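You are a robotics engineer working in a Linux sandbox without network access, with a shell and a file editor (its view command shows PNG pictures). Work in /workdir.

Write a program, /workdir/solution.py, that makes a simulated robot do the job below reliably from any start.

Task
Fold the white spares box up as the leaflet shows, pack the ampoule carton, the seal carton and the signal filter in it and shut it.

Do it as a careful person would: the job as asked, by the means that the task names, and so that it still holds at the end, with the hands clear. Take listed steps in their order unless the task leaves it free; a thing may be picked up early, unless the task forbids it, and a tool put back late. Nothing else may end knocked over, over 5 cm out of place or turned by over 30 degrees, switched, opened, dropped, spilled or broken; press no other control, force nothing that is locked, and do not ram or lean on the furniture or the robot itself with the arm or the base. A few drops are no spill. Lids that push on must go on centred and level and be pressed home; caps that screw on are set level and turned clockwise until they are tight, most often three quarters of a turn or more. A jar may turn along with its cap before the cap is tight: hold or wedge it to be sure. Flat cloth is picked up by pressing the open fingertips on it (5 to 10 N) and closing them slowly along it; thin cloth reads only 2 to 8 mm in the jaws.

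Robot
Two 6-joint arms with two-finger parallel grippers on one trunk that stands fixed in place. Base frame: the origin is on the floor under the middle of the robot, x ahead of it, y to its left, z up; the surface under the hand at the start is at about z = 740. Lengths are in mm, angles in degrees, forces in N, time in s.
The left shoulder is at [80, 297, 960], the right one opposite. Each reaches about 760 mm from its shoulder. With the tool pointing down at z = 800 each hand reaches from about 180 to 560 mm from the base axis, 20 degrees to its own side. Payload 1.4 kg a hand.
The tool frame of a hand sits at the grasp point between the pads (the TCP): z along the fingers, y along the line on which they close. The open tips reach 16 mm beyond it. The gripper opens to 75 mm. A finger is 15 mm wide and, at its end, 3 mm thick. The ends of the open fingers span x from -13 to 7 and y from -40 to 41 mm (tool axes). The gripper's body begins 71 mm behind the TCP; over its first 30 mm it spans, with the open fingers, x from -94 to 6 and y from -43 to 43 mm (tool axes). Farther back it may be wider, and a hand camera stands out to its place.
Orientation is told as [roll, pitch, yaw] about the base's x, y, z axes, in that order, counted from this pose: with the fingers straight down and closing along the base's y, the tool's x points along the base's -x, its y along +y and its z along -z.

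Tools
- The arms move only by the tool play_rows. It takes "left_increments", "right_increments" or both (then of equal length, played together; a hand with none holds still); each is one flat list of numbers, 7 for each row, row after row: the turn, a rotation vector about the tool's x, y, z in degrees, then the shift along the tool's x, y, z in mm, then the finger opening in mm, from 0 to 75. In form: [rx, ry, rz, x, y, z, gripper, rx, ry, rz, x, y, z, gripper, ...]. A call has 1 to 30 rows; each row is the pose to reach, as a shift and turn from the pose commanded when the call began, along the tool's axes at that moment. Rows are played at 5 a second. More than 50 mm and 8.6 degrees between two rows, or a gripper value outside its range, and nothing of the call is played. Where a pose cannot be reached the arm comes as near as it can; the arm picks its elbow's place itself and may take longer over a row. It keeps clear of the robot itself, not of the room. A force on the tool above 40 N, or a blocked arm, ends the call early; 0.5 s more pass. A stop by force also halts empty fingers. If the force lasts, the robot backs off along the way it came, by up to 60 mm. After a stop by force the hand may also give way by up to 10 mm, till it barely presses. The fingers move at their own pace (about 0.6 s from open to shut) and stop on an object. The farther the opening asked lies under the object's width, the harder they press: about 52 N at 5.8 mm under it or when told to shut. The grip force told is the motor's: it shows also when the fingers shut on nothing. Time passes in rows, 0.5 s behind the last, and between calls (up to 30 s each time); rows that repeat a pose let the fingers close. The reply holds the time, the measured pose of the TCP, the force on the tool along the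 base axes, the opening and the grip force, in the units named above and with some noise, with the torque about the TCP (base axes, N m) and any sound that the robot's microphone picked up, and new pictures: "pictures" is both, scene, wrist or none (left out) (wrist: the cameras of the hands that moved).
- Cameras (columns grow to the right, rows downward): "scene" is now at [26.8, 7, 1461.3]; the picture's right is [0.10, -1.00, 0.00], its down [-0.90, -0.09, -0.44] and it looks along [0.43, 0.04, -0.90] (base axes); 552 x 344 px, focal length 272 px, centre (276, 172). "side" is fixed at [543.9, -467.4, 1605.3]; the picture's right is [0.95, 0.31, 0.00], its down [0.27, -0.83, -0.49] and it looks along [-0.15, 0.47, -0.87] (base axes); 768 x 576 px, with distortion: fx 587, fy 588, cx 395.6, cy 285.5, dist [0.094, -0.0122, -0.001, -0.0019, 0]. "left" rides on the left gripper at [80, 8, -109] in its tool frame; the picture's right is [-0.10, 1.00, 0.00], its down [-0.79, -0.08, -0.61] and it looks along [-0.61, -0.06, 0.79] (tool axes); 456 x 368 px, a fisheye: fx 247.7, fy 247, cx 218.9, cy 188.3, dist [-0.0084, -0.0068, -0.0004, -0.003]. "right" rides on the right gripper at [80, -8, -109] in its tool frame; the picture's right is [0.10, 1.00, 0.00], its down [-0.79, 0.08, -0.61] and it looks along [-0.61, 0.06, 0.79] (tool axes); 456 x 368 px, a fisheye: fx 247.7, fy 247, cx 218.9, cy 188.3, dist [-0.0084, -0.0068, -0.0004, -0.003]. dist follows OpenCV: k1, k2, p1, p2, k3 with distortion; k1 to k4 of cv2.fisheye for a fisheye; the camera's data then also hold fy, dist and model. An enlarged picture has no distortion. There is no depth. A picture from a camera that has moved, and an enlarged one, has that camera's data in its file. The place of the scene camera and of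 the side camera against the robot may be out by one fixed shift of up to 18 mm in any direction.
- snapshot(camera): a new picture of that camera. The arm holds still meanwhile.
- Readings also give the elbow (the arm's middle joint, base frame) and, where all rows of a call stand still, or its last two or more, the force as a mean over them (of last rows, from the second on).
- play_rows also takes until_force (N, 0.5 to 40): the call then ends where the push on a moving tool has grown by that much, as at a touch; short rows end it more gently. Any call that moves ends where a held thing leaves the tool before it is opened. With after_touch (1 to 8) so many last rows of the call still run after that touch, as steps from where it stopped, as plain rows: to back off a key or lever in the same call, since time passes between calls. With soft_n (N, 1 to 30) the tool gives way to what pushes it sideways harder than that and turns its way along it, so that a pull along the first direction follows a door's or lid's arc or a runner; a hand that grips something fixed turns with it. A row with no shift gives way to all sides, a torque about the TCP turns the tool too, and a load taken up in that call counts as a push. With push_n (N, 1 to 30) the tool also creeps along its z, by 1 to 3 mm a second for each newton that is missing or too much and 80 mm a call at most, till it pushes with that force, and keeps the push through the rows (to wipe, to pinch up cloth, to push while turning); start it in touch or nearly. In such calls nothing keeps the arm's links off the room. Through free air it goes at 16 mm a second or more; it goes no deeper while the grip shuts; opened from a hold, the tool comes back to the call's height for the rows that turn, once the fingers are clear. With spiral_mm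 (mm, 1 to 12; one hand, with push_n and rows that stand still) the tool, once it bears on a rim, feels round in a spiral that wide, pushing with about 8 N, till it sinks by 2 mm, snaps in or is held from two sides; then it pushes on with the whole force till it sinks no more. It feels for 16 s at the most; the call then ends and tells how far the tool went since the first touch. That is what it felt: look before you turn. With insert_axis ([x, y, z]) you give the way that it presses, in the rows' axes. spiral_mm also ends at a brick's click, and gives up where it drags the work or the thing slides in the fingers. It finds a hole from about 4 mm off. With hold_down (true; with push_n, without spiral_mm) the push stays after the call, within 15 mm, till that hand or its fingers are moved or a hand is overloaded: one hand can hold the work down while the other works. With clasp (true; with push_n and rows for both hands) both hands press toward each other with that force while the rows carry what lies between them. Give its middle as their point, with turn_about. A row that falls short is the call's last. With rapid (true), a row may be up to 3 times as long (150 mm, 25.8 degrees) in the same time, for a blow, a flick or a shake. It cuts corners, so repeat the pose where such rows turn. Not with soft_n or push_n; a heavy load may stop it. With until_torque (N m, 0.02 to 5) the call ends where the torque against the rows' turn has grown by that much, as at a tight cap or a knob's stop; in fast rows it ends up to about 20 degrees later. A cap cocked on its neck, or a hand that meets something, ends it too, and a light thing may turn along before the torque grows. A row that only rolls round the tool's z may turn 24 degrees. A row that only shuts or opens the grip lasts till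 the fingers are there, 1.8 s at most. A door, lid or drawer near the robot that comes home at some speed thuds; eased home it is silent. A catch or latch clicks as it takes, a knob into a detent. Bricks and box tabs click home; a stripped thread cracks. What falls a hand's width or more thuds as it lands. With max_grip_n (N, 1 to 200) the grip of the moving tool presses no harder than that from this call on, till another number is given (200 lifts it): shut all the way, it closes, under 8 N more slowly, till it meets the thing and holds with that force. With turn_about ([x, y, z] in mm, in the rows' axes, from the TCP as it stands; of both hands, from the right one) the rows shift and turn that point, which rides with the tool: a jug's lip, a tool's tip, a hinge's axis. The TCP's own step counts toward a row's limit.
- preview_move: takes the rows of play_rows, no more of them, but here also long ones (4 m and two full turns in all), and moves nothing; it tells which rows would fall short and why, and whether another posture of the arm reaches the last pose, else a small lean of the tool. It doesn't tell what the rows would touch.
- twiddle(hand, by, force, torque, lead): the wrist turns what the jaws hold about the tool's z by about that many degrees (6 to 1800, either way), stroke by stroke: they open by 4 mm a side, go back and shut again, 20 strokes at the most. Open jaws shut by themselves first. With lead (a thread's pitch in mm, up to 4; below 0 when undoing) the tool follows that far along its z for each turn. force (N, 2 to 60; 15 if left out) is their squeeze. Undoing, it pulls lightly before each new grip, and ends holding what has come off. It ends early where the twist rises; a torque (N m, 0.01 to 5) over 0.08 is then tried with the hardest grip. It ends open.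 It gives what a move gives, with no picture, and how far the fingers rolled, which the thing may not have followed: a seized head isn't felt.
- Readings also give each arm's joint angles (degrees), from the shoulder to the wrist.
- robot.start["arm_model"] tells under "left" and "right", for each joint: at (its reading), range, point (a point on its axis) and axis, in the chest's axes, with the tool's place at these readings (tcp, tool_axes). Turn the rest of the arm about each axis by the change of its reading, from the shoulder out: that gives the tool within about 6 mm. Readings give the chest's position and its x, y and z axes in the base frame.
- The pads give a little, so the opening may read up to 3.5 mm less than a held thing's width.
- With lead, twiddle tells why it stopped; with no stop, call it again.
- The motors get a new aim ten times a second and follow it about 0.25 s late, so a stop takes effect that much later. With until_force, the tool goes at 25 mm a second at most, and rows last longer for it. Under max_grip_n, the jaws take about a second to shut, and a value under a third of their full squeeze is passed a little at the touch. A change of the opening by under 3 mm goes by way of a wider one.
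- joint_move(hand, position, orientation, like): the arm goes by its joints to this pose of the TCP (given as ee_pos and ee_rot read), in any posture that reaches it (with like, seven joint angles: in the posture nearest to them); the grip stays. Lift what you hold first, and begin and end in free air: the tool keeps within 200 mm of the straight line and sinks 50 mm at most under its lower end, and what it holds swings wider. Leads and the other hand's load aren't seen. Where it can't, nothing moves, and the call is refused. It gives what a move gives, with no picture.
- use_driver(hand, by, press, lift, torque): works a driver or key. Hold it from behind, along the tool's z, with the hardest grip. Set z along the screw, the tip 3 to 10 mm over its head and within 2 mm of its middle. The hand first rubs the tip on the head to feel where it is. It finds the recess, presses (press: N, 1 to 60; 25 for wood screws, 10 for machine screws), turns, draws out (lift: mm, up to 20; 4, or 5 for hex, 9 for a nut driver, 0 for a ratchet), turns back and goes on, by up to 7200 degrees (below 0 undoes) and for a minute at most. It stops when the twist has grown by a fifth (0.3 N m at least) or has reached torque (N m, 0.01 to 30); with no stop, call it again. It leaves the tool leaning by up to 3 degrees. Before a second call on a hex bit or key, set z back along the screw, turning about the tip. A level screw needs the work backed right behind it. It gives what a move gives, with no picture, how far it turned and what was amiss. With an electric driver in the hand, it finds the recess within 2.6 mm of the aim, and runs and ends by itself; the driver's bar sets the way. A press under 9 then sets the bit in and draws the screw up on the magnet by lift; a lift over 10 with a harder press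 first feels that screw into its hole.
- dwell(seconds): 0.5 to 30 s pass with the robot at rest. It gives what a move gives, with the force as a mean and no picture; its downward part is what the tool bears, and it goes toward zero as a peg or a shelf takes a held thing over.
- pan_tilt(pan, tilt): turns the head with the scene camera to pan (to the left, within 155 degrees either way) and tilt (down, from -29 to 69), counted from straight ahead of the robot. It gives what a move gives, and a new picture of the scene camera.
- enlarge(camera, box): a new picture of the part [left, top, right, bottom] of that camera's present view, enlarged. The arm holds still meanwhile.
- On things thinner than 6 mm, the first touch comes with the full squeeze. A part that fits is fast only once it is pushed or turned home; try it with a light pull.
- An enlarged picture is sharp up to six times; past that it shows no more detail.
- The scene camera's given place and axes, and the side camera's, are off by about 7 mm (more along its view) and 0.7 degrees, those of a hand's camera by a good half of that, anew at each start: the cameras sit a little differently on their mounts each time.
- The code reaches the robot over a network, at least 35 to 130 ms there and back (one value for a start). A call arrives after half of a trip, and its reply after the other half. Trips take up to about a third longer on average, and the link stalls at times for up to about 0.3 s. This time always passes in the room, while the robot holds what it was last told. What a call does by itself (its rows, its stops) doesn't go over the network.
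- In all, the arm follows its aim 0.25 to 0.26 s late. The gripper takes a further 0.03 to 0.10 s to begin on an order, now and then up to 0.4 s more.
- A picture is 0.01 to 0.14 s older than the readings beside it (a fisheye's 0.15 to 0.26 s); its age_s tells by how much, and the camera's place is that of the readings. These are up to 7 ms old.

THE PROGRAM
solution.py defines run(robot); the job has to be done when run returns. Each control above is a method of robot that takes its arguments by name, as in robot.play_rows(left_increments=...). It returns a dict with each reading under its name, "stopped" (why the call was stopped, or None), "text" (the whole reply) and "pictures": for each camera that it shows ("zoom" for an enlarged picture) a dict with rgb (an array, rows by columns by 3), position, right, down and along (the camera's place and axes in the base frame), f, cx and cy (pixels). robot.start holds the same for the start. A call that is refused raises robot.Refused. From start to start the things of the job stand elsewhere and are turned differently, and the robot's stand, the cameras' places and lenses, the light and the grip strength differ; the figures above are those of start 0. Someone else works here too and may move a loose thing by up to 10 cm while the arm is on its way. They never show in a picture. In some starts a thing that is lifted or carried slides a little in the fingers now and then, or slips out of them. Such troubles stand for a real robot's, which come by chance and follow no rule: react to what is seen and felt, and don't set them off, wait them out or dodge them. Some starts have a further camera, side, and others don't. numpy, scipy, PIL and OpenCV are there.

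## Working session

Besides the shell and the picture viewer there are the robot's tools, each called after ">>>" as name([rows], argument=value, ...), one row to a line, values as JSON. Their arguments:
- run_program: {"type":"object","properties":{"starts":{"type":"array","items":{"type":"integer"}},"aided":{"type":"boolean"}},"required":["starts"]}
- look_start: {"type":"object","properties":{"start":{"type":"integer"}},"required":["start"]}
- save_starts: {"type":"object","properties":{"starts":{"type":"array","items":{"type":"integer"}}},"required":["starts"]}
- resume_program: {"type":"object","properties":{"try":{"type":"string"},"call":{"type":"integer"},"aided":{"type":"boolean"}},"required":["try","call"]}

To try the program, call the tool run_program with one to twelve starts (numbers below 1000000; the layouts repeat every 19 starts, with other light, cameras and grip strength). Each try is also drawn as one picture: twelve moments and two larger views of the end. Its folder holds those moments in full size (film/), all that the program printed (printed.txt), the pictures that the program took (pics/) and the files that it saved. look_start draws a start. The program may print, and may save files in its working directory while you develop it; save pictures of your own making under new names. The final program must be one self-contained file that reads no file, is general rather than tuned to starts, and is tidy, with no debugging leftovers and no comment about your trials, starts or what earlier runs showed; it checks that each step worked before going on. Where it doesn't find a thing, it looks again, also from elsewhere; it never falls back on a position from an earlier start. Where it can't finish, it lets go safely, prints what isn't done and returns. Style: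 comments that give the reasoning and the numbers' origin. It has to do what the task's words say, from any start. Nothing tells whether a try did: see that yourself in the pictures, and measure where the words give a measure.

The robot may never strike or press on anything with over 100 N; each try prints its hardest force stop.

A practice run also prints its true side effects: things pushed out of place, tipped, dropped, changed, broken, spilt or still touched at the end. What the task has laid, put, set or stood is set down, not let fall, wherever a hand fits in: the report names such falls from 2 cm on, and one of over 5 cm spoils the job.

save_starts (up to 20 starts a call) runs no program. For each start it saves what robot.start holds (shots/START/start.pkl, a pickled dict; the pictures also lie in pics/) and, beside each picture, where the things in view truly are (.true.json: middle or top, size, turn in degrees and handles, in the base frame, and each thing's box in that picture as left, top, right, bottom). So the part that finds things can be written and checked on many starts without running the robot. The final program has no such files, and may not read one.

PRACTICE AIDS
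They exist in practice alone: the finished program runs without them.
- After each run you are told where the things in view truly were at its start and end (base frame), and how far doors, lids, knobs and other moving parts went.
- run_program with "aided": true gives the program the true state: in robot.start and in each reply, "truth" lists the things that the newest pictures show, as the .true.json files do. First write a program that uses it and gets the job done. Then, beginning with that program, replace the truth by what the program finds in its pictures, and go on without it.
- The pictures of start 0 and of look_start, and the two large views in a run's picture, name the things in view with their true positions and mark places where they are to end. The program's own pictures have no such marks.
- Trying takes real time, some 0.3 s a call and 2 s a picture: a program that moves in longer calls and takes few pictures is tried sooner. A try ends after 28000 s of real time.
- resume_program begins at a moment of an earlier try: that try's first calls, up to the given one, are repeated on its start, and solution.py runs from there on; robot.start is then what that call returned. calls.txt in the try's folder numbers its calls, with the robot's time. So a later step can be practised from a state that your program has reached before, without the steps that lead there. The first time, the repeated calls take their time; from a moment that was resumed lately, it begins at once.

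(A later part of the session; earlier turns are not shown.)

```bash
cd /workdir && cat src/move.py
```

```text
# ---------------------------------------------------------------- moving the box and the items about
HOME = (365.0, -70.0)       # of the base, with the lid to the left: here both hands reach both ends of the blank
SIDES = ['side-', 'side+']


class Mover(Sight):
    def attempt(self, action, done, loose={}, tries=4):
        """Repeat an action till it has worked. After trouble the hands stand clear and the box is found anew."""
        reason = 'it did not come out right'
        for failures in range(tries):
            if done():
                return
            self.wary = min(8 * failures, 16)
            try:
                action()
            except Trouble as trouble:
                reason = str(trouble)
                log('TROUBLE', reason, T())  # DEV
                self.stand_clear()
                self.search(loose)
        if not done():
            raise Trouble(reason)

    def press(self, arm, pose):
        """Set the fingertips down and then take up the pose's push."""
        self.fly(arm, pose.raised(15))
        self.rig.must(arm, *[pose.but(push=part * pose.push) for part in (0, 0, 0.3, 0.65, 1)], speed=60)

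    def release(self, arm):
        self.rig.must(arm, arm.goal.raised(3), arm.goal.raised(90))

    def slide(self, arm, start, end):
        """Press on a thing and draw it along: the pads grip it better (0.55) than the table does (0.35)."""
        self.press(arm, start)
        drag = 0.35 * abs(start.push[2]) * unit(end.p - start.p)
        self.rig.must(arm, start.but(push=start.push + drag), end.but(push=end.push + drag), end, speed=60)
        self.release(arm)

    def roomiest(self, poses, options, least=-np.inf, enough=30):
        """Of the options, the first whose poses have enough room, or else the one with most, and that room."""
        choice = None
        for option in options:
            room = enough
            for stance in poses(*option):
                room = min(room, self.room(*stance))
                if room <= least:
                    break
            else:
                least, choice = room, option
                if room >= enough:
                    break
        return choice, least

    # -- the box
    def fits(self, box):
        """By how much (mm) the box would be on the table and clear of the leaflet and the loose items."""
        edges = box.edges()[::2]
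        corners = [self.around.on_table(p) + 10 for p in box.footing()]
        return min(self.around.off_leaflet(edges), *corners, *[apart(edges, item.outline()) for item in self.items.values()])

    def arrange(self, poses, options=((),), at_home=False, turned=0):
        """Bring the box to where the hands have room for poses(box, *option), and return that option."""
        slides = 0
        for _ in range(5):
            option, room = self.roomiest(partial(poses, self.box), options)
            fine = room > self.wary and self.fits(self.box) > -5
            # Only a box with a side to hold it by can be turned, and only if a hand has room at that side.
            turnable, flip = any(self.box.angle[side] > 70 for side in SIDES) and slides < 2, self.box.flip
            origin = Box(HOME[0], flip * HOME[1], 90 - (90 - turned) * flip, self.box.angle) if turnable else self.box
            if fine and (not at_home or self.box.distance(origin) < 45):
                return option
            moves = grid((90, 10), (90, 15), (15 * turnable, 7.5))
            costs = 0.08 * np.linalg.norm(moves * [1, 1, 4], axis=1)        # in mm of room; a degree is worth 4 mm
            score, target, enough = -np.inf, None, 15 + self.wary
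            for cost, move in sorted(zip(costs, map(tuple, moves))):
                if score + cost >= enough:
                    break
                box = origin.moved(*move)
                room = min(enough, self.fits(box) + self.wary)
                if room > score + cost:
                    room = min(room, self.roomiest(partial(poses, box), options, score + cost, enough)[1])
                    if room > score + cost + 1e-6:
                        score, target = room - cost, box
            log('arrange', option and [getattr(o, 'name', o) for o in option], 'fine', fine, 'fits %.0f' % self.fits(self.box), 'target', target.o[:2], target.yaw, 'score %.0f' % score)  # DEV
            if self.box.distance(target) < (30 if fine else 8):
                return option
            slides += not self.move_box(target)
        option, room = self.roomiest(partial(poses, self.box), options)
        if room < -10:
            raise Trouble('the box could not be brought within reach')
        return option

    def move_box(self, target):
        """Draw the box to another place: by a side if one stands, else by pressing on the base. Tells whether by a side."""
        def by_side(box, side, v, turned):
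            return Pose(box(101.5 * np.sign(PANELS[side][1][0]), v, 38), tool_axes(-UP, turned * box.R[:, 1]), 45)

        def by_base(box, u):
            return touching(box(u, 40, CARD), DOWN, 75, push=-12 * UP)

        rig, ends = self.rig, (self.box, target)
        sides = [side for side in SIDES if self.box.angle[side] > 70]
        way, room = self.roomiest(lambda arm, *how: [(arm, by_side(box, *how).raised(up)) for box in ends for up in (0, 50)],
                                  list(product(rig.arms, sides, (-20,) if self.box.angle['back'] > 20 else (20, -20), (-1, 1))))
        if room < -3:
            way, room = self.roomiest(lambda arm, u: [(arm, by_base(box, u)) for box in ends], list(product(rig.arms, (0, -40, 40))))
        arm, *how = way
        log('move_box', arm.name, how, 'room %.0f' % room)  # DEV
        self.watch(rig.other(arm), max(ends, key=lambda box: -arm.side * box.o[1])(0, 20, 0))
        if len(how) == 1:
            self.slide(arm, *[by_base(box, *how).but(p=by_base(self.box, *how).p + box.o - self.box.o) for box in ends])
            target = self.box.moved(*(target.o - self.box.o)[:2], 0)
        else:
            self.fly(arm, by_side(self.box, *how).raised(50))
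            self.look(arm)
            start, end = by_side(self.box, *how), by_side(target, *how)
            rig.must(arm, start, start.but(gap=0))
            rig.must(arm, end.but(gap=0).raised(2), end.but(gap=0), speed=80, spin=20)
            rig.must(arm, end, end, end.raised(70))
            target.angle[how[0]] = np.clip(target.angle[how[0]], 80, 91)      # the pads have drawn it upright
        self.box = target
        self.look(arm)
        return len(how) > 1

    # -- the items
    def packed(self, item, clear=-5):
        """Whether an item lies between the box's walls, this far from those that wings and flap come down along."""
        u, v, _ = self.box.local(item.outline()).T
        return self.box.angle['front'] > 70 and abs(u).max() < 100 - clear and -73 + clear < v.min() and v.max() < 83

    def others(self, name):
        return [item.outline() for item in self.items.values() if item.name != name]

    @staticmethod
    def grip_of(item, turned, gap=75):
        """The hand over an item's middle, closing on its long sides, the tips 4 mm above what it lies on."""
        return Pose(item.p + (20 - item.height / 2) * UP, tool_axes(-UP, turned * np.array([cos(item.yaw), sin(item.yaw), 0])), gap)

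    def draw_near(self, item):
        """An item that upright fingers have no room at is drawn to a better place by leaning ones.

        They press on a carton's top. The filter holds to the table better than to them, so they rake it from behind.
        """
        def drawing(arm, tilt, p):
            """Under a hand that leans by over 40 degrees the camera would meet things, so there it is turned aside."""
            out = unit((item.p - arm.points[0]) * [1, 1, 0])
            aside = arm.side * np.cross(UP, out)
            R = tool_axes(sin(tilt) * out - cos(tilt) * UP, -out if tilt <= 40 else aside)
            if not raked(tilt):
                return touching(p + item.height / 2 * UP, R, 0, push=-7 * UP)
            behind = ((item.outline() - item.p) @ out).max() + 8 + 18 * sin(tilt)
            return touching(p + behind * out + (8 - item.height / 2) * UP, R, 0.5 * np.ptp(item.outline() @ aside) * (tilt <= 40))

        def raked(tilt):
            return item.name == 'signal filter' and tilt > 0

        (arm, tilt), room = self.roomiest(lambda arm, tilt: [(arm, drawing(arm, tilt, item.p).raised(up)) for up in (0, 40)],
                                          [(arm, tilt) for tilt in (*range(10, 66, 5), 0, -10, -20) for arm in self.rig.arms], enough=15)
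        log('draw_near', item.name, arm.name, tilt, 'room %.0f' % room)  # DEV
        if room < -20:
            raise Trouble('the %s is out of reach' % item.name)
        self.park(self.rig.other(arm))
        self.fly(arm, drawing(arm, tilt, item.p).but(gap=75).raised(45))
        before, item = item, self.spot(arm, item.name) or self.locate(item.name)
        if np.linalg.norm(item.p - before.p) > 20:      # it has been moved, and the way to reach it has to be chosen anew
            return

        def merit(p):
            there = replace(item, p=p)
            swept = np.r_[item.outline(), there.outline()]
            clear = [apart(swept, thing) for thing in self.others(item.name) + [self.box.edges()]]
            reach = self.roomiest(lambda turned: [(arm, self.grip_of(there, turned).raised(60))], [(1,), (-1,)])[1]
            return (min(*clear, self.around.off_leaflet(there.outline()), 15) + min(reach, self.around.on_table(p) - 50, self.room(arm, drawing(arm, tilt, p)), 30)
                    - 0.03 * np.linalg.norm(p - item.p))

        # Off a rake it would slip sideways, unless that is drawn nearly straight back.
        home = unit((arm.points[0] - item.p) * [1, 1, 0])
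        goal = max((item.p + rv(turn * UP) @ home * (far + 120) for turn, far in grid((25, 12.5) if raked(tilt) else (180, 12), (90, 15))), key=merit)
        self.slide(arm, drawing(arm, tilt, item.p), drawing(arm, tilt, goal + 20 * raked(tilt) * unit(goal - item.p)))      # it trails the tips
        self.items[item.name] = replace(item, p=goal)
        self.locate(item.name)

    def carry(self, arm, name, pose):
        """Bring a held item to a pose, round the leaflet's corner and nowhere higher than it must be. Tells whether it got there."""
        ways, bulk = arm.ways(arm.goal, pose, 11), np.r_[HAND, grid((50, 25), (35, 35), (0, 1))]
        for way in ways:
            while self.around.off_leaflet(way.p + bulk @ way.R.T) < 15:
                way.p = way.p - 10 * self.around.R[:, 0]
        legs = [(ends, self.top_between(ends[0].p, ends[1].p, but=name)) for ends in zip([arm.goal] + ways, ways + [pose])]
        path = [arm.eased(end.but(gap=0).raised(top + 35 - end.p[2])) for ends, top in legs for end in ends]        # 15 mm of air under it
        return self.rig.go(arm, *path, pose, speed=110, laden=True)

    def transfer(self, name, places):
        """Take an item up and set it down at the first of these places that the hand has room for."""
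        rig, item, width = self.rig, self.items[name], ITEMS[name][1]

        def at(thing):
            return lambda arm, turned: [(arm, self.grip_of(thing, turned).raised(up)) for up in (0, 60)]

        for _ in range(3):      # till the hand is over it: it may have been moved
            grips = [way for way in product(rig.arms, (1, -1)) if self.roomiest(at(item), [way])[1] > 0]
            options = [(*way, place, turned) for place in places for way in grips for turned in (1, -1)]
            way, room = self.roomiest(lambda arm, first, place, second: at(item)(arm, first) + at(place)(arm, second), options, enough=6)
            if room < -6:
                return self.draw_near(item)
            arm, first, place, second = way
            self.park(rig.other(arm))
            self.fly(arm, self.grip_of(item, first).raised(60))
            before, item = item, self.spot(arm, name) or (item if self.packed(item) else None)     # in the box the hand shades it
            if item is None:
                raise Trouble('the %s is not where it was' % name)
            item.yaw = before.yaw + (item.yaw - before.yaw + 90) % 180 - 90
            if np.linalg.norm(item.p - before.p) < 20 and abs(item.yaw - before.yaw) < 20:
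                break
        free = all(apart(item.outline(48 - width / 2), thing) > 0 for thing in self.others(name)) and not self.packed(item)
        grip = self.grip_of(item, first, 75 if free else width + 22)
        rig.must(arm, grip.raised(25), grip.raised(12), speed=80)
        rig.settle(arm)
        rig.must(arm, grip, grip, speed=50)
        rig.must(arm, grip.but(gap=0), grip.but(gap=0), max_grip_n=30)
        hand(self, 'grip ' + name, arm)  # DEV
        if not ITEM_HEIGHT - 5 < arm.gap < width + 5:
            raise Trouble('the %s was missed' % name)
        held, down = arm.gap, self.grip_of(place, second, 0).raised(-2)      # a little too low, so that the soft arm touches down
        arm.trim = np.zeros(3)
        if not self.carry(arm, name, down.raised(12)) and arm.gap > held - 8:       # it must not be let go up here
            place, down = item, grip.but(gap=0).raised(-2)
            rig.travel(arm, down.raised(12), self.top_between(arm.p, down.p, but=name) + 35)
        if arm.gap < held - 8:
            self.fallen.add(name)
            item.p[:2] = arm.p[:2]
            raise Trouble('the %s slipped out' % name)
        rig.settle(arm)
        rig.must(arm, down, down, speed=40)
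        hand(self, 'down ' + name, arm)  # DEV
        self.items[name] = place
        opened = down.but(gap=held + 10)
        rig.must(arm, opened, opened, opened.raised(60), opened.raised(65).but(gap=75), opened.raised(65).but(gap=75), max_grip_n=200)
        if self.spot(arm, name) is None:
            self.locate(name)

    def bring(self, name, places, done):
        """Move an item till done(item) holds. After trouble, a slip above all, it is looked for anew."""
        for _ in range(8):
            if done(self.items[name]):
                return
            try:
                self.transfer(name, places())
            except Trouble as trouble:
                log('TROUBLE', trouble, T())  # DEV
                self.stand_clear()
                self.search({})
                self.locate(name)
        if not done(self.items[name]):
            raise Trouble('the %s could not be moved' % name)

    def clear_table(self):
        """Lay the items aside that the blank or a hand would sweep over: from 255 mm before the base to 370 behind it.

        As far as there is room they all go before it. From behind they would have to be carried high over the raised lid.
        """
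        flip, z = self.box.flip, TABLE + ITEM_HEIGHT / 2

        def aside(end, item, margin=0):
            return (end * (flip * item.outline()[:, 1] - HOME[1])).min() > margin + (370 if end > 0 else 255)

        def free(arm, spots):
            return [spot for spot in spots if all(apart(spot.outline(18), thing) > 12 for thing in self.others(spot.name))
                    and min(map(self.around.on_table, spot.outline())) > 25
                    and self.roomiest(lambda turned: [(arm, self.grip_of(spot, turned).raised(up)) for up in (0, 60)], [(1,), (-1,)], 6)[0]]

        def places(name, end):
            """Those next to the robot first, so that room is left. The last are on the blank, where one hand can pass an item to the other."""
            arm, item = self.rig.arms[end * flip < 0], self.items[name]
            spots = [Item(name, np.array([x, arm.side * y, z]), yaw) for x in range(270, 531, 20) for y in range(365, 566, 20) for yaw in (90, 0)]
            spots = free(arm, [spot for spot in spots if aside(end, spot, 12) and apart(spot.outline(20), self.box.edges()) > 20])
            spots.sort(key=lambda spot: spot.outline()[:, 0].max() + 0.3 * np.linalg.norm(spot.p - item.p))
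            return spots and spots + free(arm, [Item(name, np.array([x, 0, z + CARD]), yaw) for x in (350, 380, 320, 410) for yaw in (0, 90)])

        for name in ITEMS:
            self.locate(name)
        # A far one is drawn through the near ones' places.
        for name in sorted(ITEMS, key=lambda name: (flip * self.items[name].p[1] > 0, self.items[name].p[0])):
            end = -1 if aside(-1, self.items[name]) or places(name, -1) else 1
            self.bring(name, partial(places, name, end), partial(aside, end))
```

```bash
cd /workdir && cat lv; for s in 57 58 59 60 68 70 71 72; do echo "=== $s"; W=230 ./lv 71/$s 'fold_lid' 400 | grep -E "TROUBLE|stop|STOP|fold_in|leant|other arm|robot's body|arrange|grip |over " | head -14; done
```

```text
#!/bin/bash
# usage: lv RUN/START [FROM] [N]  compact log view
d=$(ls -d /workdir/runs/$(printf %03d ${1%/*})_start${1#*/})
sed -n "/${2:-.}/,\$p" $d/log.txt | sed -E -e 's/ (s[-+]|fe[-+]|be[-+]|top|iw)=[-0-9]+\??//g' -e 's/ +/ /g' | cut -c1-${W:-175} | head -${3:-40}
=== 57
arrange [0] fine False fits 67 target [385. 70.] 158.0 score 13
fold_in wing- lift 0 room 30
grip wing- r t929 [-128.6 204.4 110.4] F [ 1.6 -0.7 1.1] g 1.9 52.0 fw=90 bw=41 lid=1 fl=1 | 372 78 742 y158 t0
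over 158 r t935 [-66. 198.6 116.1] F [-1.3 2.6 6.3] g 1.8 51.5 fw=90 bw=34 lid=8 w-=156 fl=-8 | 373 78 741 y158 t0
fold_in wing+ lift 32 room 15
 > play_rows right hand out of reach, approached as far as the arm can: row 1 (row 1: the arm would meet the robot's body; short by 15.0 mm and 0.0 degrees)
TROUBLE the right hand was stopped on its way fw=90 bw=38 fl=-1 | 375 79 741 y158 t0
fold_in wing+ lift 32 room 13
 > play_rows right hand out of reach, approached as far as the arm can: row 1 (row 1: the arm would meet the robot's body; short by 11.0 mm and 0.0 degrees)
TROUBLE the right hand was stopped on its way fw=90 bw=38 fl=-1 | 383 93 741 y160 t0
arrange [32] fine False fits 58 target [365. 70.] 158.0 score 13
fold_in wing+ lift 32 room 17
 > play_rows right hand out of reach, approached as far as the arm can: row 12 (row 12: the arm would meet the robot's body; short by 22.0 mm and 7.0 degrees)
TROUBLE the right hand was stopped on its way fw=90 bw=39 fl=-1 | 365 79 743 y160 t1
=== 58
arrange [12] fine False fits 35 target [365. -70.] 22.0 score 15
fold_in wing+ lift 0 room 30
grip wing+ l t951 [128.5 201.1 111.9] F [-3. 0.6 1. ] g 1.9 56.3 fw=90 bw=42 fl=1 | 367 -72 741 y23 t0
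over 158 l t957 [ 66.7 196. 118.1] F [-0.7 2.5 4.9] g 2.0 57.1 fw=90 bw=37 lid=6 w+=156 fl=-9 | 368 -72 741 y23 t0
fold_in wing- lift 32 room 27
 > play_rows left hand out of reach, approached as far as the arm can: row 1 (row 1: the arm would meet the robot's body; short by 6.0 mm and 0.0 degrees)
TROUBLE the left hand was stopped on its way fw=90 bw=42 w-=1 fl=-1 | 369 -73 741 y23 t0
fold_in wing- lift 32 room 18
 > play_rows left hand out of reach, approached as far as the arm can: row 1 (row 1: the arm would meet the robot's body; short by 6.0 mm and 0.0 degrees)
TROUBLE the left hand was stopped on its way fw=90 bw=40 w-=1 fl=-1 | 376 -87 741 y21 t0
arrange [32] fine False fits 42 target [365. -70.] 22.0 score 15
fold_in wing- lift 32 room 19
 > play_rows left hand out of reach, approached as far as the arm can: row 1 (row 1: the arm would meet the robot's body; short by 12.0 mm and 0.0 degrees)
TROUBLE the left hand was stopped on its way fw=90 bw=40 w-=1 fl=-1 | 370 -77 741 y22 t0
=== 59
arrange [12] fine False fits 21 target [335. -70.] 22.0 score 13
fold_in wing+ lift 0 room 6
grip wing+ l t1073 [130.5 202. 114.7] F [ 3.1 -0. 2.2] g 1.8 52.2 fw=90 bw=43 fl=1 | 358 -68 742 y20 t0
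over 158 l t1079 [ 63.5 198.7 118.6] F [-2.4 5.6 9.7] g 1.8 52.2 fw=90 bw=32 lid=12 w+=155 fl=-8 | 359 -68 741 y19 t0
fold_in wing- lift 32 room 8
 > play_rows left hand out of reach, approached as far as the arm can: row 1 (row 1: the arm would meet the robot's body; short by 11.0 mm and 0.0 degrees)
TROUBLE the left hand was stopped on its way fw=90 bw=40 w-=1 fl=-1 | 362 -69 741 y19 t0
arrange [32] fine False fits 14 target [345. -85.] 14.499999999999998 score 9
fold_in wing- lift 32 room 11
 > play_rows left hand out of reach, approached as far as the arm can: row 2 (row 2: the arm would meet the robot's body; short by 12.0 mm and 0.0 degrees)
TROUBLE the left hand was stopped on its way fw=90 bw=40 w-=1 fl=-1 | 360 -80 741 y15 t0
arrange [32] fine False fits 23 target [345. -85.] 14.499999999999998 score 6
arrange [32] fine False fits 29 target [355. -85.] 14.499999999999998 score 6
arrange [32] fine False fits 22 target [355. -85.] 14.499999999999998 score 6
=== 60
arrange [12] fine False fits 32 target [365. -70.] 22.0 score 15
fold_in wing+ lift 12 room 19
grip wing+ l t1030 [126.6 181.7 130.3] F [-2.5 1.4 -0.5] g 2.2 55.7 fw=90 bw=49 fl=1 | 375 -77 741 y24 t0
over 158 l t1037 [ 66.5 197.8 116.9] F [-1.1 2.7 6.9] g 2.2 56.1 fw=90 bw=35 lid=8 w+=156 fl=-8 | 375 -76 741 y23 t0
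fold_in wing- lift 32 room 16
 > play_rows left hand out of reach, approached as far as the arm can: row 1 (row 1: the arm would meet the robot's body; short by 12.0 mm and 0.0 degrees)
TROUBLE the left hand was stopped on its way fw=90 bw=39 fl=-1 | 378 -78 743 y24 t1
fold_in wing- lift 32 room 13
 > play_rows left hand out of reach, approached as far as the arm can: row 2 (row 2: the arm would meet the robot's body; short by 13.0 mm and 0.0 degrees)
TROUBLE the left hand was stopped on its way fw=90 bw=39 fl=-1 | 387 -92 743 y24 t1
arrange [32] fine False fits 19 target [365. -70.] 22.0 score 12
arrange [32] fine False fits 28 target [365. -70.] 22.0 score 11
fold_in wing- lift 32 room 11
 > play_rows left hand out of reach, approached as far as the arm can: row 5 (row 5: the arm would meet the robot's body; short by 4.0 mm and 0.0 degrees)
=== 68
arrange [0] fine False fits 67 target [395. -70.] 22.0 score 13
fold_in wing+ lift 0 room 30
grip wing+ l t921 [128.2 204.6 109.9] F [ 1.5 -0.3 1. ] g 2.0 58.1 fw=90 bw=40 fl=1 | 390 -68 741 y22 t0
over 158 l t928 [ 64.7 199.4 115.5] F [-0.5 2.6 6.2] g 2.0 57.8 fw=90 bw=34 lid=8 w+=155 fl=-7 | 390 -68 741 y22 t0
fold_in wing- lift 32 room 12
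 > play_rows left hand out of reach, approached as far as the arm can: row 1 (row 1: the arm would meet the robot's body; short by 4.0 mm and 0.0 degrees)
TROUBLE the left hand was stopped on its way fw=90 bw=39 fl=-1 | 392 -70 741 y23 t0
fold_in wing- lift 32 room 12
 > play_rows left hand out of reach, approached as far as the arm can: row 2 (row 2: the arm would meet the robot's body; short by 5.0 mm and 0.0 degrees)
TROUBLE the left hand was stopped on its way fw=90 bw=38 fl=-1 | 398 -82 741 y20 t0
arrange [32] fine False fits 45 target [375. -70.] 22.0 score 8
arrange [32] fine False fits 4 target [365. -70.] 22.0 score 7
arrange [32] fine False fits 3 target [375. -70.] 22.0 score 12
arrange [32] fine False fits 2 target [375. -70.] 22.0 score 11
=== 70
arrange [0] fine False fits 61 target [395. -70.] 22.0 score 13
fold_in wing+ lift 0 room 30
grip wing+ l t898 [128. 203.8 108.2] F [-0.3 0.2 1.5] g 1.9 52.8 fw=90 bw=41 fl=1 | 387 -76 741 y22 t0
over 158 l t904 [ 65.9 197.4 115.1] F [ 1.8 -0.3 3.2] g 1.9 53.0 fw=90 bw=36 lid=5 w+=155 fl=-8 | 387 -75 741 y22 t0
fold_in wing- lift 32 room 12
 > play_rows left hand out of reach, approached as far as the arm can: row 1 (row 1: the arm would meet the robot's body; short by 5.0 mm and 0.0 degrees)
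TROUBLE the left hand was stopped on its way fw=90 bw=39 fl=-1 | 388 -76 741 y23 t0
fold_in wing- lift 32 room 8
 > play_rows left hand out of reach, approached as far as the arm can: row 2 (row 2: the arm would meet the robot's body; short by 6.0 mm and 0.0 degrees)
TROUBLE the left hand was stopped on its way fw=90 bw=38 fl=-1 | 396 -90 741 y21 t0
arrange [32] fine False fits 44 target [375. -70.] 22.0 score 6
arrange [32] fine False fits 3 target [375. -70.] 22.0 score 8
arrange [32] fine False fits 2 target [375. -70.] 22.0 score 9
arrange [32] fine False fits 3 target [375. -70.] 22.0 score 9
=== 71
arrange [0] fine False fits 47 target [375. -70.] 22.0 score 14
fold_in wing+ lift 0 room 26
grip wing+ l t882 [127.7 203.8 112.2] F [-1.1 0.5 0.6] g 2.0 50.9 fw=90 bw=42 fl=1 | 373 -68 742 y22 t0
over 158 l t888 [ 65.4 198.7 117.7] F [-1.1 3.1 4.4] g 2.0 51.3 fw=90 bw=36 lid=5 w+=155 fl=-8 | 373 -69 741 y22 t0
fold_in wing- lift 32 room 15
 > play_rows left hand out of reach, approached as far as the arm can: row 2 (row 2: the arm would meet the robot's body; short by 12.0 mm and 0.0 degrees)
TROUBLE the left hand was stopped on its way fw=90 bw=40 fl=-1 | 376 -70 742 y23 t0
fold_in wing- lift 32 room 8
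 > play_rows left hand out of reach, approached as far as the arm can: row 2 (row 2: the arm would meet the robot's body; short by 8.0 mm and 0.0 degrees)
TROUBLE the left hand was stopped on its way fw=90 bw=39 fl=-1 | 384 -83 741 y22 t0
arrange [32] fine False fits 31 target [365. -70.] 22.0 score 7
arrange [32] fine False fits 21 target [365. -70.] 22.0 score 10
arrange [32] fine False fits 21 target [365. -70.] 22.0 score 11
arrange [32] fine False fits 21 target [365. -70.] 22.0 score 11
=== 72
arrange [0] fine False fits 61 target [365. -70.] 22.0 score 15
fold_in wing+ lift 0 room 30
grip wing+ l t1052 [128.7 203.5 110.6] F [-2.1 0.5 0.6] g 1.9 53.0 fw=90 bw=41 lid=1 fl=1 | 362 -62 741 y21 t0
over 158 l t1058 [ 66.8 196.5 118.6] F [-0.6 3.1 5.4] g 2.2 53.2 fw=90 bw=38 lid=4 w+=156 fl=-8 | 362 -62 741 y20 t0
fold_in wing- lift 32 room 22
 > play_rows left hand out of reach, approached as far as the arm can: row 1 (row 1: the arm would meet the robot's body; short by 8.0 mm and 0.0 degrees)
TROUBLE the left hand was stopped on its way fw=90 bw=41 w-=1 fl=-1 | 364 -64 741 y21 t0
fold_in wing- lift 32 room 15
 > play_rows left hand out of reach, approached as far as the arm can: row 1 (row 1: the arm would meet the robot's body; short by 7.0 mm and 0.0 degrees)
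TROUBLE the left hand was stopped on its way fw=90 bw=40 w-=1 fl=-1 | 370 -77 741 y19 t0
arrange [32] fine False fits 62 target [365. -70.] 22.0 score 12
arrange [32] fine False fits 40 target [365. -70.] 22.0 score 14
arrange [32] fine False fits 40 target [365. -70.] 22.0 score 14
arrange [32] fine False fits 40 target [365. -70.] 22.0 score 15
```

```bash
cd /workdir && cat src/arm.py src/dev.py
```

```text
# ---------------------------------------------------------------- the arms
JOINTS = [0, 1, 3, 4, 5, 6]                         # the third of the seven readings is no joint
STIFFNESS = np.array([80.0, 80, 80, 12, 10, 10])    # N m/rad, from pressing on the table: command against reading
FLEX = np.array([0.03, 0.03, 0.05, 0.45, 0.5, 0.45])  # degrees per N m that a joint bends without its motor reading it
TIP = np.array([0.0, 0.0, 16.0])                    # the fingers' end, in the tool frame
# What is unknown of an arm, and by how much: joint zeros, further flex under its own weight, shift and turn of its
# foot, shift and turn of its camera.
UNKNOWN = np.array([1, 1.5, 1, 4, 4, 4] + [0.01, 0.05, 0.1, 0.3, 0.4, 0.01] + [25, 25, 10, 0.5, 1.2, 1] + [4] * 3 + [0.5] * 3)
WORK = np.array([370.0, 0.0, TABLE])                # the foot's turn is counted about the middle of the work


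@dataclass
class Pose:
    """Where a hand truly is to be, and the force that it is to exert there at the tool point `at`."""
    p: np.ndarray
    R: np.ndarray
    gap: float
    push: np.ndarray = field(default_factory=lambda: np.zeros(3))
    at: np.ndarray = field(default_factory=lambda: TIP)

    def but(self, **changes):
        return replace(self, **changes)

    def raised(self, height):
        return replace(self, p=self.p + height * UP, push=np.zeros(3))

    def toward(self, other, t):
        """Part of the way to another pose. The fingers go at once: they take small steps badly."""
        return Pose(self.p + t * (other.p - self.p), rv(t * to_rv(other.R @ self.R.T)) @ self.R, other.gap,
                    self.push + t * (other.push - self.push), self.at + t * (other.at - self.at))


def touching(point, R, gap, at=TIP, push=(0, 0, 0)):
    """The pose that has the tool point `at` on this point."""
    at = np.array(at, float)
    return Pose(point - R @ at, R, gap, np.array(push, float), at)


def finger_points(gap, side):
    """Corners of one finger in the tool frame: 3 mm thick at its end, widening toward the gripper's body."""
    return np.array([(x, side * (gap / 2 + y), z) for x, y, z in [
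        (6, 0, 16), (6, 3.5, 16), (-7, 0, 16), (-7, 3.5, 16), (6, 0, -70), (6, 24, -70), (-94, 0, -60), (-94, 22, -70)]])


def block(xs, ys, zs):
    return np.array([(x, y, z) for x in xs for y in ys for z in zs], float)


BODY = block((6, -94), (-63, 63), (-71, -160))      # as wide as the robot's own guard takes it to be
JAWS = block((6, -70), (-57, 57), (-20, -71))       # likewise
LENS = block((65, 95), (-23, 23), (-94, -124))
HAND = np.r_[BODY, JAWS, LENS]
PLATFORM = block((-200, 165), (-400, 400), (840,))      # the top of the robot's platform, from where its guard stops a hand


class Arm:
    """One arm: its kinematics, its errors as the hand camera shows them, its readings and its aim."""

    def __init__(self, name, start):
        model, chest = start['arm_model'][name], np.array(start['chest position'])
        self.name, self.side = name, 1 if name == 'left' else -1
        self.q0, self.limits = np.array(model['at'])[JOINTS], np.array(model['range'])[JOINTS]
        self.points = np.array(model['point'])[JOINTS] + chest
        self.axes = np.array([unit(model['axis'][j]) for j in JOINTS])
        self.p0, self.R0 = model['tcp'] + chest, Rot.from_matrix(np.array(model['tool_axes']).T).as_matrix()
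        self.skew = [np.cross(np.eye(3), axis) for axis in self.axes]
        # The arm lies in an upright plane; there its links are complex numbers (outward + i upward), the hand pointing down.
        centre = self.points[5] + self.axes[5] * ((self.points[4] - self.points[5]) @ self.axes[5])
        plane = np.cross(self.axes[1], UP) + 1j * UP
        self.wrist, self.shoulder = (centre - self.p0) @ self.R0, (self.points[1] - self.points[0]) @ plane
        self.links = np.diff(np.r_[self.points[1:4], [centre]] @ plane) * [1, 1, -1j / np.exp(1j * np.angle(self.R0[:, 2] @ plane))]
        self.sense = np.sign([self.axes[0] @ UP, 1, 1, 1, self.axes[4] @ plane.real, self.axes[5] @ self.R0[:, 2]])
        self.zero = np.zeros(6)
        self.zero = self.q0 - self.solve(self.p0, self.R0)[0]
        self.error = np.zeros(len(UNKNOWN))
        self.read(start)
        self.sent = self.told                       # the commanded pose, in the robot's own reckoning
        self.goal, self.trim, self.in_step = Pose(self.p, self.R, 75), np.zeros(3), False
        view = View(start['pictures'][name])
        self.mount = (view.p - self.told[0]) @ self.told[1], self.told[1].T @ view.R

    def chain(self, q):
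        """The tool's place and axes, and each joint's point and axis, at these joint angles."""
        R, t, points, axes = np.eye(3), np.zeros(3), [], []
        for K, axis, point, d in zip(self.skew, self.axes, self.points, np.radians(q - self.q0)):
            points.append(R @ point + t)
            axes.append(R @ axis)
            Q = np.eye(3) + np.sin(d) * K + (1 - np.cos(d)) * K @ K
            t, R = t + R @ (point - Q @ point), R @ Q
        return R @ self.p0 + t, R @ self.R0, np.array(points), np.array(axes)

    def solve(self, p, R):
        """Joint angles for a pose, and by how much (mm) the wrist is within the reach of upper arm and forearm."""
        upper, fore, last = self.links
        wrist = p + R @ self.wrist - self.points[0]
        bearing = np.arctan2(wrist[1], wrist[0])
        out, across = np.array([np.cos(bearing), np.sin(bearing), 0]), np.array([-np.sin(bearing), np.cos(bearing), 0])
        pitch = np.arctan2(-R[:, 2] @ out, -R[2, 2])
        span = wrist @ out + 1j * wrist[2] - self.shoulder - last * np.exp(-1j * pitch)
        inner = np.arccos(np.clip((abs(span) ** 2 - abs(upper) ** 2 - abs(fore) ** 2) / (2 * abs(upper * fore)), -1, 1))
        elbow = inner + np.angle(fore / upper)
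        shoulder = np.angle((upper + fore * np.exp(-1j * elbow)) / span)
        hinge = np.sin(pitch) * UP - np.cos(pitch) * out
        q = [bearing, shoulder, elbow, pitch - shoulder - elbow, np.arcsin(R[:, 2] @ across), np.arctan2(-hinge @ R[:, 1], hinge @ R[:, 0])]
        return self.sense * np.degrees(q) + self.zero, abs(upper) + abs(fore) - abs(span)

    def torques(self, q, force, at):
        """What a force on the tool point `at` does to the joints, and what the arm's own weight does (N m)."""
        p, R, points, axes = self.chain(q)
        masses = [(1, (points[1] + points[2]) / 2, 15), (2, (points[2] + points[3]) / 2, 12), (3, points[4], 6),
                  (5, p + R @ [-30, 0, -100], 9)]   # last joint that bears it, place, weight in N: rough guesses do
        weight = sum(-cross(axes, place - points)[:, 2] * newtons * (np.arange(6) <= last) for last, place, newtons in masses)
        return cross(axes, p + R @ at - points) @ force / 1000, weight / 1000

    def truly(self, q, load, weight, error):
        """The tool's true pose at these readings."""
        p, R, _, _ = self.chain(q + error[:6] + error[6:12] * weight + FLEX * (weight + load))
        turn = rv(error[15:18])
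        return WORK + turn @ (p - WORK) + error[12:15], turn @ R

    def camera(self, p, R, error):
        return p + R @ (self.mount[0] + error[18:21]), R @ rv(error[21:24]) @ self.mount[1]

    def joints(self, pose):
        """The joint command that brings about a pose and its push, and the reach that is left."""
        turn = rv(self.error[15:18])
        p = WORK + turn.T @ (pose.p - WORK - self.error[12:15])
        q, spare = self.solve(p, turn.T @ pose.R)
        load, weight = self.torques(q, -pose.push, pose.at)
        return q - self.error[:6] - self.error[6:12] * weight - FLEX * (weight + load) - np.degrees(load / STIFFNESS), spare

    def forearm(self, pose):
        """Points on the arm's axis, from the elbow to the gripper, with the hand in this pose."""
        points = self.chain(self.joints(pose)[0])[2]
        return np.linspace(points[2:5], points[3:6], 8).reshape(-1, 3)

    def command(self, pose):
        """The pose to ask for, in the robot's own reckoning."""
        q = np.clip(self.joints(pose.but(p=pose.p + self.trim))[0], *(self.limits + [2, -2]).T)
        return Pose(*self.chain(q)[:2], pose.gap)

    def eased(self, pose):
        """High up or far out the hand cannot point straight down. This leans it outward, as far as it must."""
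        axis = unit(np.cross(pose.p - self.points[0], UP))
        for lean in range(0, 40, 4):
            leaning = pose.but(R=rv(lean * axis) @ pose.R)
            q, spare = self.joints(leaning)
            if q[3] < self.limits[3, 1] - 6 and spare > 5:
                return leaning
        return pose

    def ways(self, start, end, count):
        """So many poses on the line from one to another. The hand turns as its joints would, so that the wrist never has to pass its stop."""
        (q0, _), (q1, _) = self.joints(start), self.joints(end)
        return [start.toward(end, t).but(R=self.truly(q0 + t * (q1 - q0), 0, 0, self.error)[1]) for t in np.arange(1, count + 1) / (count + 1)]

    def read(self, reply):
        key = self.name + '_'
        self.told = np.array(reply[key + 'ee_pos']), Rot.from_euler('xyz', reply[key + 'ee_rot'], degrees=True).as_matrix() @ DOWN
        self.q = self.solve(*self.told)[0]
        self.force, self.gap, self.grip = np.array(reply[key + 'contact_force']), reply[key + 'finger_gap'], reply[key + 'grasp_force']
        self.load, self.weight = self.torques(self.q, self.force, np.zeros(3))
        self.load += self.chain(self.q)[3] @ reply[key + 'ft_torque']
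        self.p, self.R = self.truly(self.q, self.load, self.weight, self.error)

    def point(self, at):
        return self.p + np.asarray(at, float) @ self.R.T

    def calibrate(self, sightings):
        """Fit the arm's errors to where its camera truly was: (joints, weight, place, axes, information) each."""
        # The model is good to about half a millimetre and 0.15 degrees, however good a picture is.
        floor = np.diag([0.5] * 3 + [0.15] * 3) ** 2
        scales = [np.linalg.cholesky(np.linalg.inv(np.linalg.inv(s[4] + 1e-3 * np.eye(6)) / 4 + floor)).T for s in sightings]

        def misses(error):
            out = [error / UNKNOWN]
            for (q, weight, p, R, _), scale in zip(sightings, scales):
                p1, R1 = self.camera(*self.truly(q, 0, weight, error), error)
                out.append(scale @ np.r_[p - p1, to_rv(R @ R1.T)])
            return np.concatenate(out)

        self.error = least_squares(misses, self.error, loss='soft_l1', f_scale=2, x_scale=UNKNOWN, ftol=1e-3).x
        self.p, self.R = self.truly(self.q, self.load, self.weight, self.error)
        self.goal = Pose(self.p, self.R, self.goal.gap)

    def park(self):
        """Beside the table's near corner, out of the scene camera's view of it."""
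        return Pose(np.array([250.0, 520 * self.side, 930]), DOWN, self.goal.gap)


class Rig:
    """The robot, moved by true poses."""

    def __init__(self, robot):
        self.robot, self.clicks = robot, 0
        self.arms = [Arm(name, robot.start) for name in ('left', 'right')]

    def call(self, control, **arguments):
        try:
            reply = getattr(self.robot, control)(**arguments)
        except self.robot.Refused as refusal:
            raise Trouble('%s was refused: %s' % (control, refusal))
        self.clicks += sum(line.count('click') for line in reply['text'].splitlines() if line.startswith('heard'))
        if 'clock' in reply:
            for arm in self.arms:
                arm.read(reply)
        return reply

    def other(self, arm):
        return self.arms[arm is self.arms[0]]

    def play(self, paths, laden=False, **options):
        """Play a row for each pose, of one arm or of both together. Tells whether the rows ran to their end."""
        count = max(map(len, paths.values()))
        ahead = {arm: [arm.command(pose) for pose in path + path[-1:] * (count - len(path))] for arm, path in paths.items()}
        for arm, path in paths.items():
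            arm.goal = path[-1]
        slips = 0
        while all(ahead.values()):
            ahead = self.in_rows(ahead)
            arguments, played = {}, 30
            for arm, rows in ahead.items():
                p, R = arm.sent
                arguments[arm.name + '_increments'] = [float(x) for row in rows[:30] for x in (*to_rv(R.T @ row.R), *(row.p - p) @ R, row.gap)]
                arm.sent = rows[:30][-1].p, rows[:30][-1].R
            reply = self.call('play_rows', **arguments, **options)
            if reply['stopped'] or 'out of reach' in reply['text']:
                short = max(np.linalg.norm(arm.sent[0] - arm.told[0]) for arm in ahead)
                upset = self.arms if reply['stopped'] else list(ahead)      # a stop also takes the other hand's push away
                for arm in upset:
                    arm.sent, arm.in_step = arm.told, False
                # Card that only brushes both pads counts as held, and its going stops the call. The rest is then played on.
                slip = re.search(r'row (\d+).*left the tool', reply['text'])
                if slip and slips < 4 and not laden:
                    played, slips, count = int(slip[1]) - 1, slips + 1, max(map(len, ahead.values()))
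                    ahead = {arm: ahead.get(arm) or [arm.command(arm.goal)] * count for arm in self.arms}
                elif reply['stopped'] or short > 12:
                    for arm in upset:
                        arm.goal = Pose(arm.p, arm.R, arm.goal.gap)
                    return False
            ahead = {arm: rows[played:] for arm, rows in ahead.items()}
        return True

    @staticmethod
    def in_rows(commands):
        """The same commands with more between them where need be: a row may be 50 mm and 8.6 degrees long."""
        rows = {arm: [] for arm in commands}
        for step in zip(*commands.values()):
            starts = [rows[arm][-1] if rows[arm] else Pose(*arm.sent, 0) for arm in commands]
            parts = 1 + int(max(max(np.linalg.norm(b.p - a.p) / 49, np.linalg.norm(to_rv(b.R @ a.R.T)) / 8.5) for a, b in zip(starts, step)))
            for arm, a, b in zip(commands, starts, step):
                rows[arm] += [a.toward(b, (k + 1) / parts) for k in range(parts)]
        return rows

    @staticmethod
    def line(start, *poses, speed=120, spin=40):
        """Rows, five a second, that go through these poses at this speed (mm/s) and spin (degrees/s)."""
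        rows = []
        for a, b in zip((start,) + poses, poses):
            count = int(max(np.linalg.norm(b.p - a.p) / speed, np.linalg.norm(to_rv(b.R @ a.R.T)) / spin) * 5 - 1e-6) + 1
            rows += [a.toward(b, (k + 1) / count) for k in range(count)]
        return rows

    def go(self, arm, *poses, speed=120, spin=40, **options):
        return self.play({arm: self.line(arm.goal, *poses, speed=speed, spin=spin)}, **options)

    def must(self, arm, *poses, **options):
        if not self.go(arm, *poses, **options):
            raise Trouble('the %s hand was stopped on its way' % arm.name)

    def together(self, goals, speed, spin=15):
        """Both hands, each to its pose, so that they arrive at the same time."""
        count = max(len(self.line(arm.goal, pose, speed=speed, spin=spin)) for arm, pose in goals.items())
        if not self.play({arm: [arm.goal.toward(pose, (k + 1) / count) for k in range(count)] for arm, pose in goals.items()}):
            raise Trouble('the hands were stopped on their way')

    def insist(self, goals):
        """The same, and then lower the aims till the hands are as low as they should be, with up to 14 N more."""
        for _ in range(5):
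            self.together(goals, 30)
            high = {arm: (arm.point(pose.at) - pose.p - pose.R @ pose.at)[2] for arm, pose in goals.items()}
            if max(high.values()) < 2.5:
                break
            for arm in goals:
                arm.trim[2] = max(arm.trim[2] - np.clip(high[arm], -4, 10), -30)

    def settle(self, arm):
        """Friction leaves the hand a millimetre or three short; aim that much farther from now on."""
        arm.trim = arm.trim + np.clip(arm.goal.p - arm.p, -4, 4)

    def travel(self, arm, pose, height, again=True):
        """Up to a clear height, across, and down to a pose in free air."""
        arm.trim = np.zeros(3)
        start, end = [arm.eased(end.raised(max(0, height - end.p[2]))) for end in (arm.goal, pose)]
        rows = self.line(arm.goal, start, speed=200)
        if not arm.in_step:     # after a stop the commanded pose is unknown, and only a joint move sets it anew
            self.play({arm: rows})
            log('  resync', arm.name, arm.sent[0] - arm.told[0])  # DEV
            arm.sent, rows = arm.told, []
            with suppress(Trouble):
                self.call('joint_move', hand=arm.name, position=arm.told[0].tolist(), like=np.insert(arm.q, 2, 0).tolist(),
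                          orientation=Rot.from_matrix(arm.told[1] @ DOWN).as_euler('xyz', degrees=True).tolist())
                arm.in_step = True
        rows += self.line(start, *map(arm.eased, arm.ways(start, end, 3)), end, speed=230, spin=42) + self.line(end, pose, speed=200)
        if not self.play({arm: rows}):
            if not again or np.linalg.norm(arm.p - pose.p) > 30:
                raise Trouble('the %s hand was stopped on its way' % arm.name)
            self.travel(arm, pose, 0, again=False)      # it is all but there

    def cover(self, view, arm, margin):
        """Mark what an arm hides in a view."""
        for side in (-1, 1):
            view.hide(arm.point(finger_points(arm.gap, side)), margin)
        view.hide(arm.point(block((6, -30, -94), (-46, 46), (-71, -100))), margin)
        if np.linalg.norm(view.p - arm.point(arm.mount[0])) > 30:
            view.hide(arm.point(np.r_[LENS, block((0, -75), (-30, 30), (-100, -200))]), margin)
            points = arm.chain(arm.q)[2]
            for a, b in zip(points[1:4], points[2:5]):
                view.hide(np.r_[a + block(*[(-50, 50)] * 3), b + block(*[(-50, 50)] * 3)], margin)

    def hand_view(self, arm, doubt, margin=5):
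        """A picture of a hand's camera, placed by the calibrated arm."""
        view = View(self.call('snapshot', camera=arm.name)['pictures'][arm.name], doubt)
        view.p, view.R = arm.camera(arm.p, arm.R, arm.error)
        return self.covered(view, margin)

    def covered(self, view, margin):
        if view.fisheye is None:
            view.hide(PLATFORM, 4)
        for arm in self.arms:
            self.cover(view, arm, margin)
        return view

    def rest(self):
        self.call('dwell', seconds=0.5)     # a fisheye's picture is up to a quarter of a second old


# ---------------------------------------------------------------- DEV
import pickle, base64
np.set_printoptions(precision=1, suppress=True, linewidth=220)
def log(*a):
    with open('log.txt', 'a') as f: print(*a, file=f)
LONG = {'side-':'left side','side+':'right side','front ear-':'left front ear','front ear+':'right front ear','back ear-':'left back ear','back ear+':'right back ear','front':'front wall','top':'wall top','inner':'inner wall','back':'back wall','lid':'lid','wing-':'left lid wing','wing+':'right lid wing','flap':'lid flap'}
SHORT = {k: k.replace('front ear','fe').replace('back ear','be').replace('side','s').replace('wing','w').replace('front','fw').replace('inner','iw').replace('back','bw').replace('flap','fl') for k in LONG}
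class Count:
    misses = []; last = {}; clock = 0; truth = {}; pics = 0
    def __init__(s, robot, n=0): s._r = robot; s.n = n
    def __getattr__(s, k):
        f = getattr(s._r, k)
        if k in ('start', 'Refused'): return f
        def call(**kw):
            s.n += 1; r = f(**kw); Count.clock = r.get('clock', Count.clock)
            Count.truth = {t['name'].replace('white spares box ', ''): t for t in r.get('truth') or []} or Count.truth
            for l in r['text'].split('\n'):
                if l and not l.startswith(('clock', 'left_', 'right_', 'chest', 'head', 'stops so far', 'left joints', 'right joints', 'taken', 'waited')) and 'of its own' not in l: log('    >', k, l[:200])
            return r
        return call
def T(names=None):
    t = Count.truth; b = t.get('white spares box')
    return ' '.join('%s=%.0f' % (SHORT[k], t[v]['now']) for k, v in LONG.items() if v in t and (k in names if names else abs(t[v]['now']) >= 1)) + (' | %d %d %d y%d t%d' % (*b['centre'], b['yaw'], b['tilt']) if b else '')
def state(job, tag, arm, astride, name):
    log(name, tag, 't%.0f' % Count.clock, np.array(astride.measured(arm)), 'N %.0f Fe %.0f' % (arm.force[2], arm.force @ astride.inward), 'g', arm.gap, arm.grip, 'lag %.0f' % np.linalg.norm(arm.sent[0] - arm.told[0]), T([name]).split(' y')[0][:-4])
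def hand(job, tag, arm, at=TIP):
    log(tag, arm.name[0], 't%.0f' % Count.clock, job.box.local(arm.point(at)), 'F', arm.force @ job.box.R, 'g', arm.gap, arm.grip, T())
def draw(view, box, S=2):
    im = view.rgb[..., ::-1].copy(); im[view.hidden > 0] = im[view.hidden > 0] // 2 + np.uint8([40, 0, 0])
    im = cv2.resize(im, None, fx=S, fy=S, interpolation=cv2.INTER_CUBIC)
    _, _, px, n, _ = visible_edges(view, box)
    if len(px):
        ok = steps(view, px, n, 1)[1].max(1) > STEP
        for p, o in zip(px, ok): cv2.circle(im, tuple(np.round(((p + .5) * S - .5) * 16).astype(int).tolist()), 16, (0, 200, 0) if o else (0, 0, 255), -1, cv2.LINE_AA, 4)
    return im
def noted(item):
    t = Count.truth.get(item.name); log('  item', item.name, item.p[:2], item.yaw, 't%.0f' % Count.clock, t and ('TRUE', t['centre'], t['yaw'], t['tilt']))
def keep(job, views, loose):
    with open('views.pkl', 'ab') as f:
        pickle.dump((Count.pics + 1, job.rig.robot.n, [{**{k: x for k, x in v.__dict__.items() if k not in ('level', 'rgb', 'hidden')}, 'hidden': cv2.imencode('.png', v.hidden)[1]} for v in views], job.box.__dict__, dict(loose), {k: Count.truth[v]['now'] for k, v in LONG.items() if v in Count.truth}, Count.truth.get('white spares box')), f)
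def seen(b, views):
    Count.pics += 1
    ims = [draw(v, b) for v in views]; ims = [cv2.resize(i, (i.shape[1] * 600 // i.shape[0], 600), interpolation=cv2.INTER_AREA) for i in ims]
    cv2.imwrite('fit%03d.jpg' % Count.pics, np.hstack(ims))
    log('  look%d' % Count.pics, *['%d/%d' % support(v, b, reach=1) for v in views], b.o - [0, 0, TABLE], 'y%.1f' % b.yaw, ' '.join('%s=%.0f' % (SHORT[k], a) for k, a in b.angle.items() if abs(a) >= 1), '  TRUE', T())
def zoom(job, P, w=110, cam='scene'):
    c = job.rig.robot.snapshot(camera=cam)['pictures'][cam]; v = View(c); (u, r), w = v.project(np.array(P, float)), 2 * w * c['f'] / np.linalg.norm(P - v.p)
    job.rig.robot.enlarge(camera=cam, box=[int(u - w), int(r - w * .62), int(u + w), int(r + w * .62)]); job.rig.call('dwell', seconds=.5)
def plain(o):
    if isinstance(o, (list, tuple)): return type(o)(plain(x) for x in o)
    if isinstance(o, dict): return {k: plain(x) for k, x in o.items()}
    if type(o).__name__ in globals() and isinstance(globals()[type(o).__name__], type) and hasattr(o, '__dict__'):
        return {'__c': type(o).__name__, **{k: plain(x) for k, x in o.__dict__.items() if k != 'robot' and not isinstance(x, Count)}}
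    return o
def unplain(o):
    if isinstance(o, (list, tuple)): return type(o)(unplain(x) for x in o)
    if isinstance(o, dict):
        d = {k: unplain(x) for k, x in o.items() if k != '__c'}
        if '__c' not in o: return d
        x = object.__new__(globals()[o['__c']]); x.__dict__.update(d); return x
    return o
def mark(job, name):
    with open('mark_%s.pkl' % name, 'wb') as f: pickle.dump(dict(n=job.rig.robot.n, t=Count.clock, job=plain(job)), f)
    log('MARK', name, job.rig.robot.n, Count.clock)
STAGES = 'prepare raise_sides turn_ears_in roll_front raise_back fold_lid pack shut'.split()
def run(robot):
    import traceback
    robot = Count(robot); skip = None
    if RESUME:
        skip, d = min([(r[0], pickle.loads(base64.b64decode(r[1]))) for r in RESUME], key=lambda r: abs(r[1]['t'] - robot.start['clock']))
        robot.n = d['n']; job = unplain(d['job']); job.rig.robot = robot; job.wary = 0; job.fallen = set()
        if abs(robot.start['clock'] - d.get('t', robot.start['clock'])) > 1.5:
            for a in job.rig.arms: a.read(robot.start); a.sent, a.in_step, a.goal = a.told, False, Pose(a.p, a.R, a.gap)
    else: job = Job(robot)
    try:
        for f in STAGES:
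            if skip and f != skip: continue
            if not skip: mark(job, f)
            skip = None
            getattr(job, f)()
            if f in LAST.split(','): break
        mark(job, 'end')
    except Exception as e:
        log(traceback.format_exc()[-900:]); print('FAILED', f, repr(e)[:100])
    with suppress(Trouble): job.stand_clear()
    if job.box: job.scene_view(job.box(0, 0, 30), 420)
    log('END', 't%.0f' % Count.clock, T())
    if QUIET:
        job.rig.call('pan_tilt', pan=150, tilt=-29)
        for a in job.rig.arms: job.rig.travel(a, Pose(np.array([120, a.side * 640., 1000]), tool_axes([0, a.side, -.1], UP), 75), 0)
```

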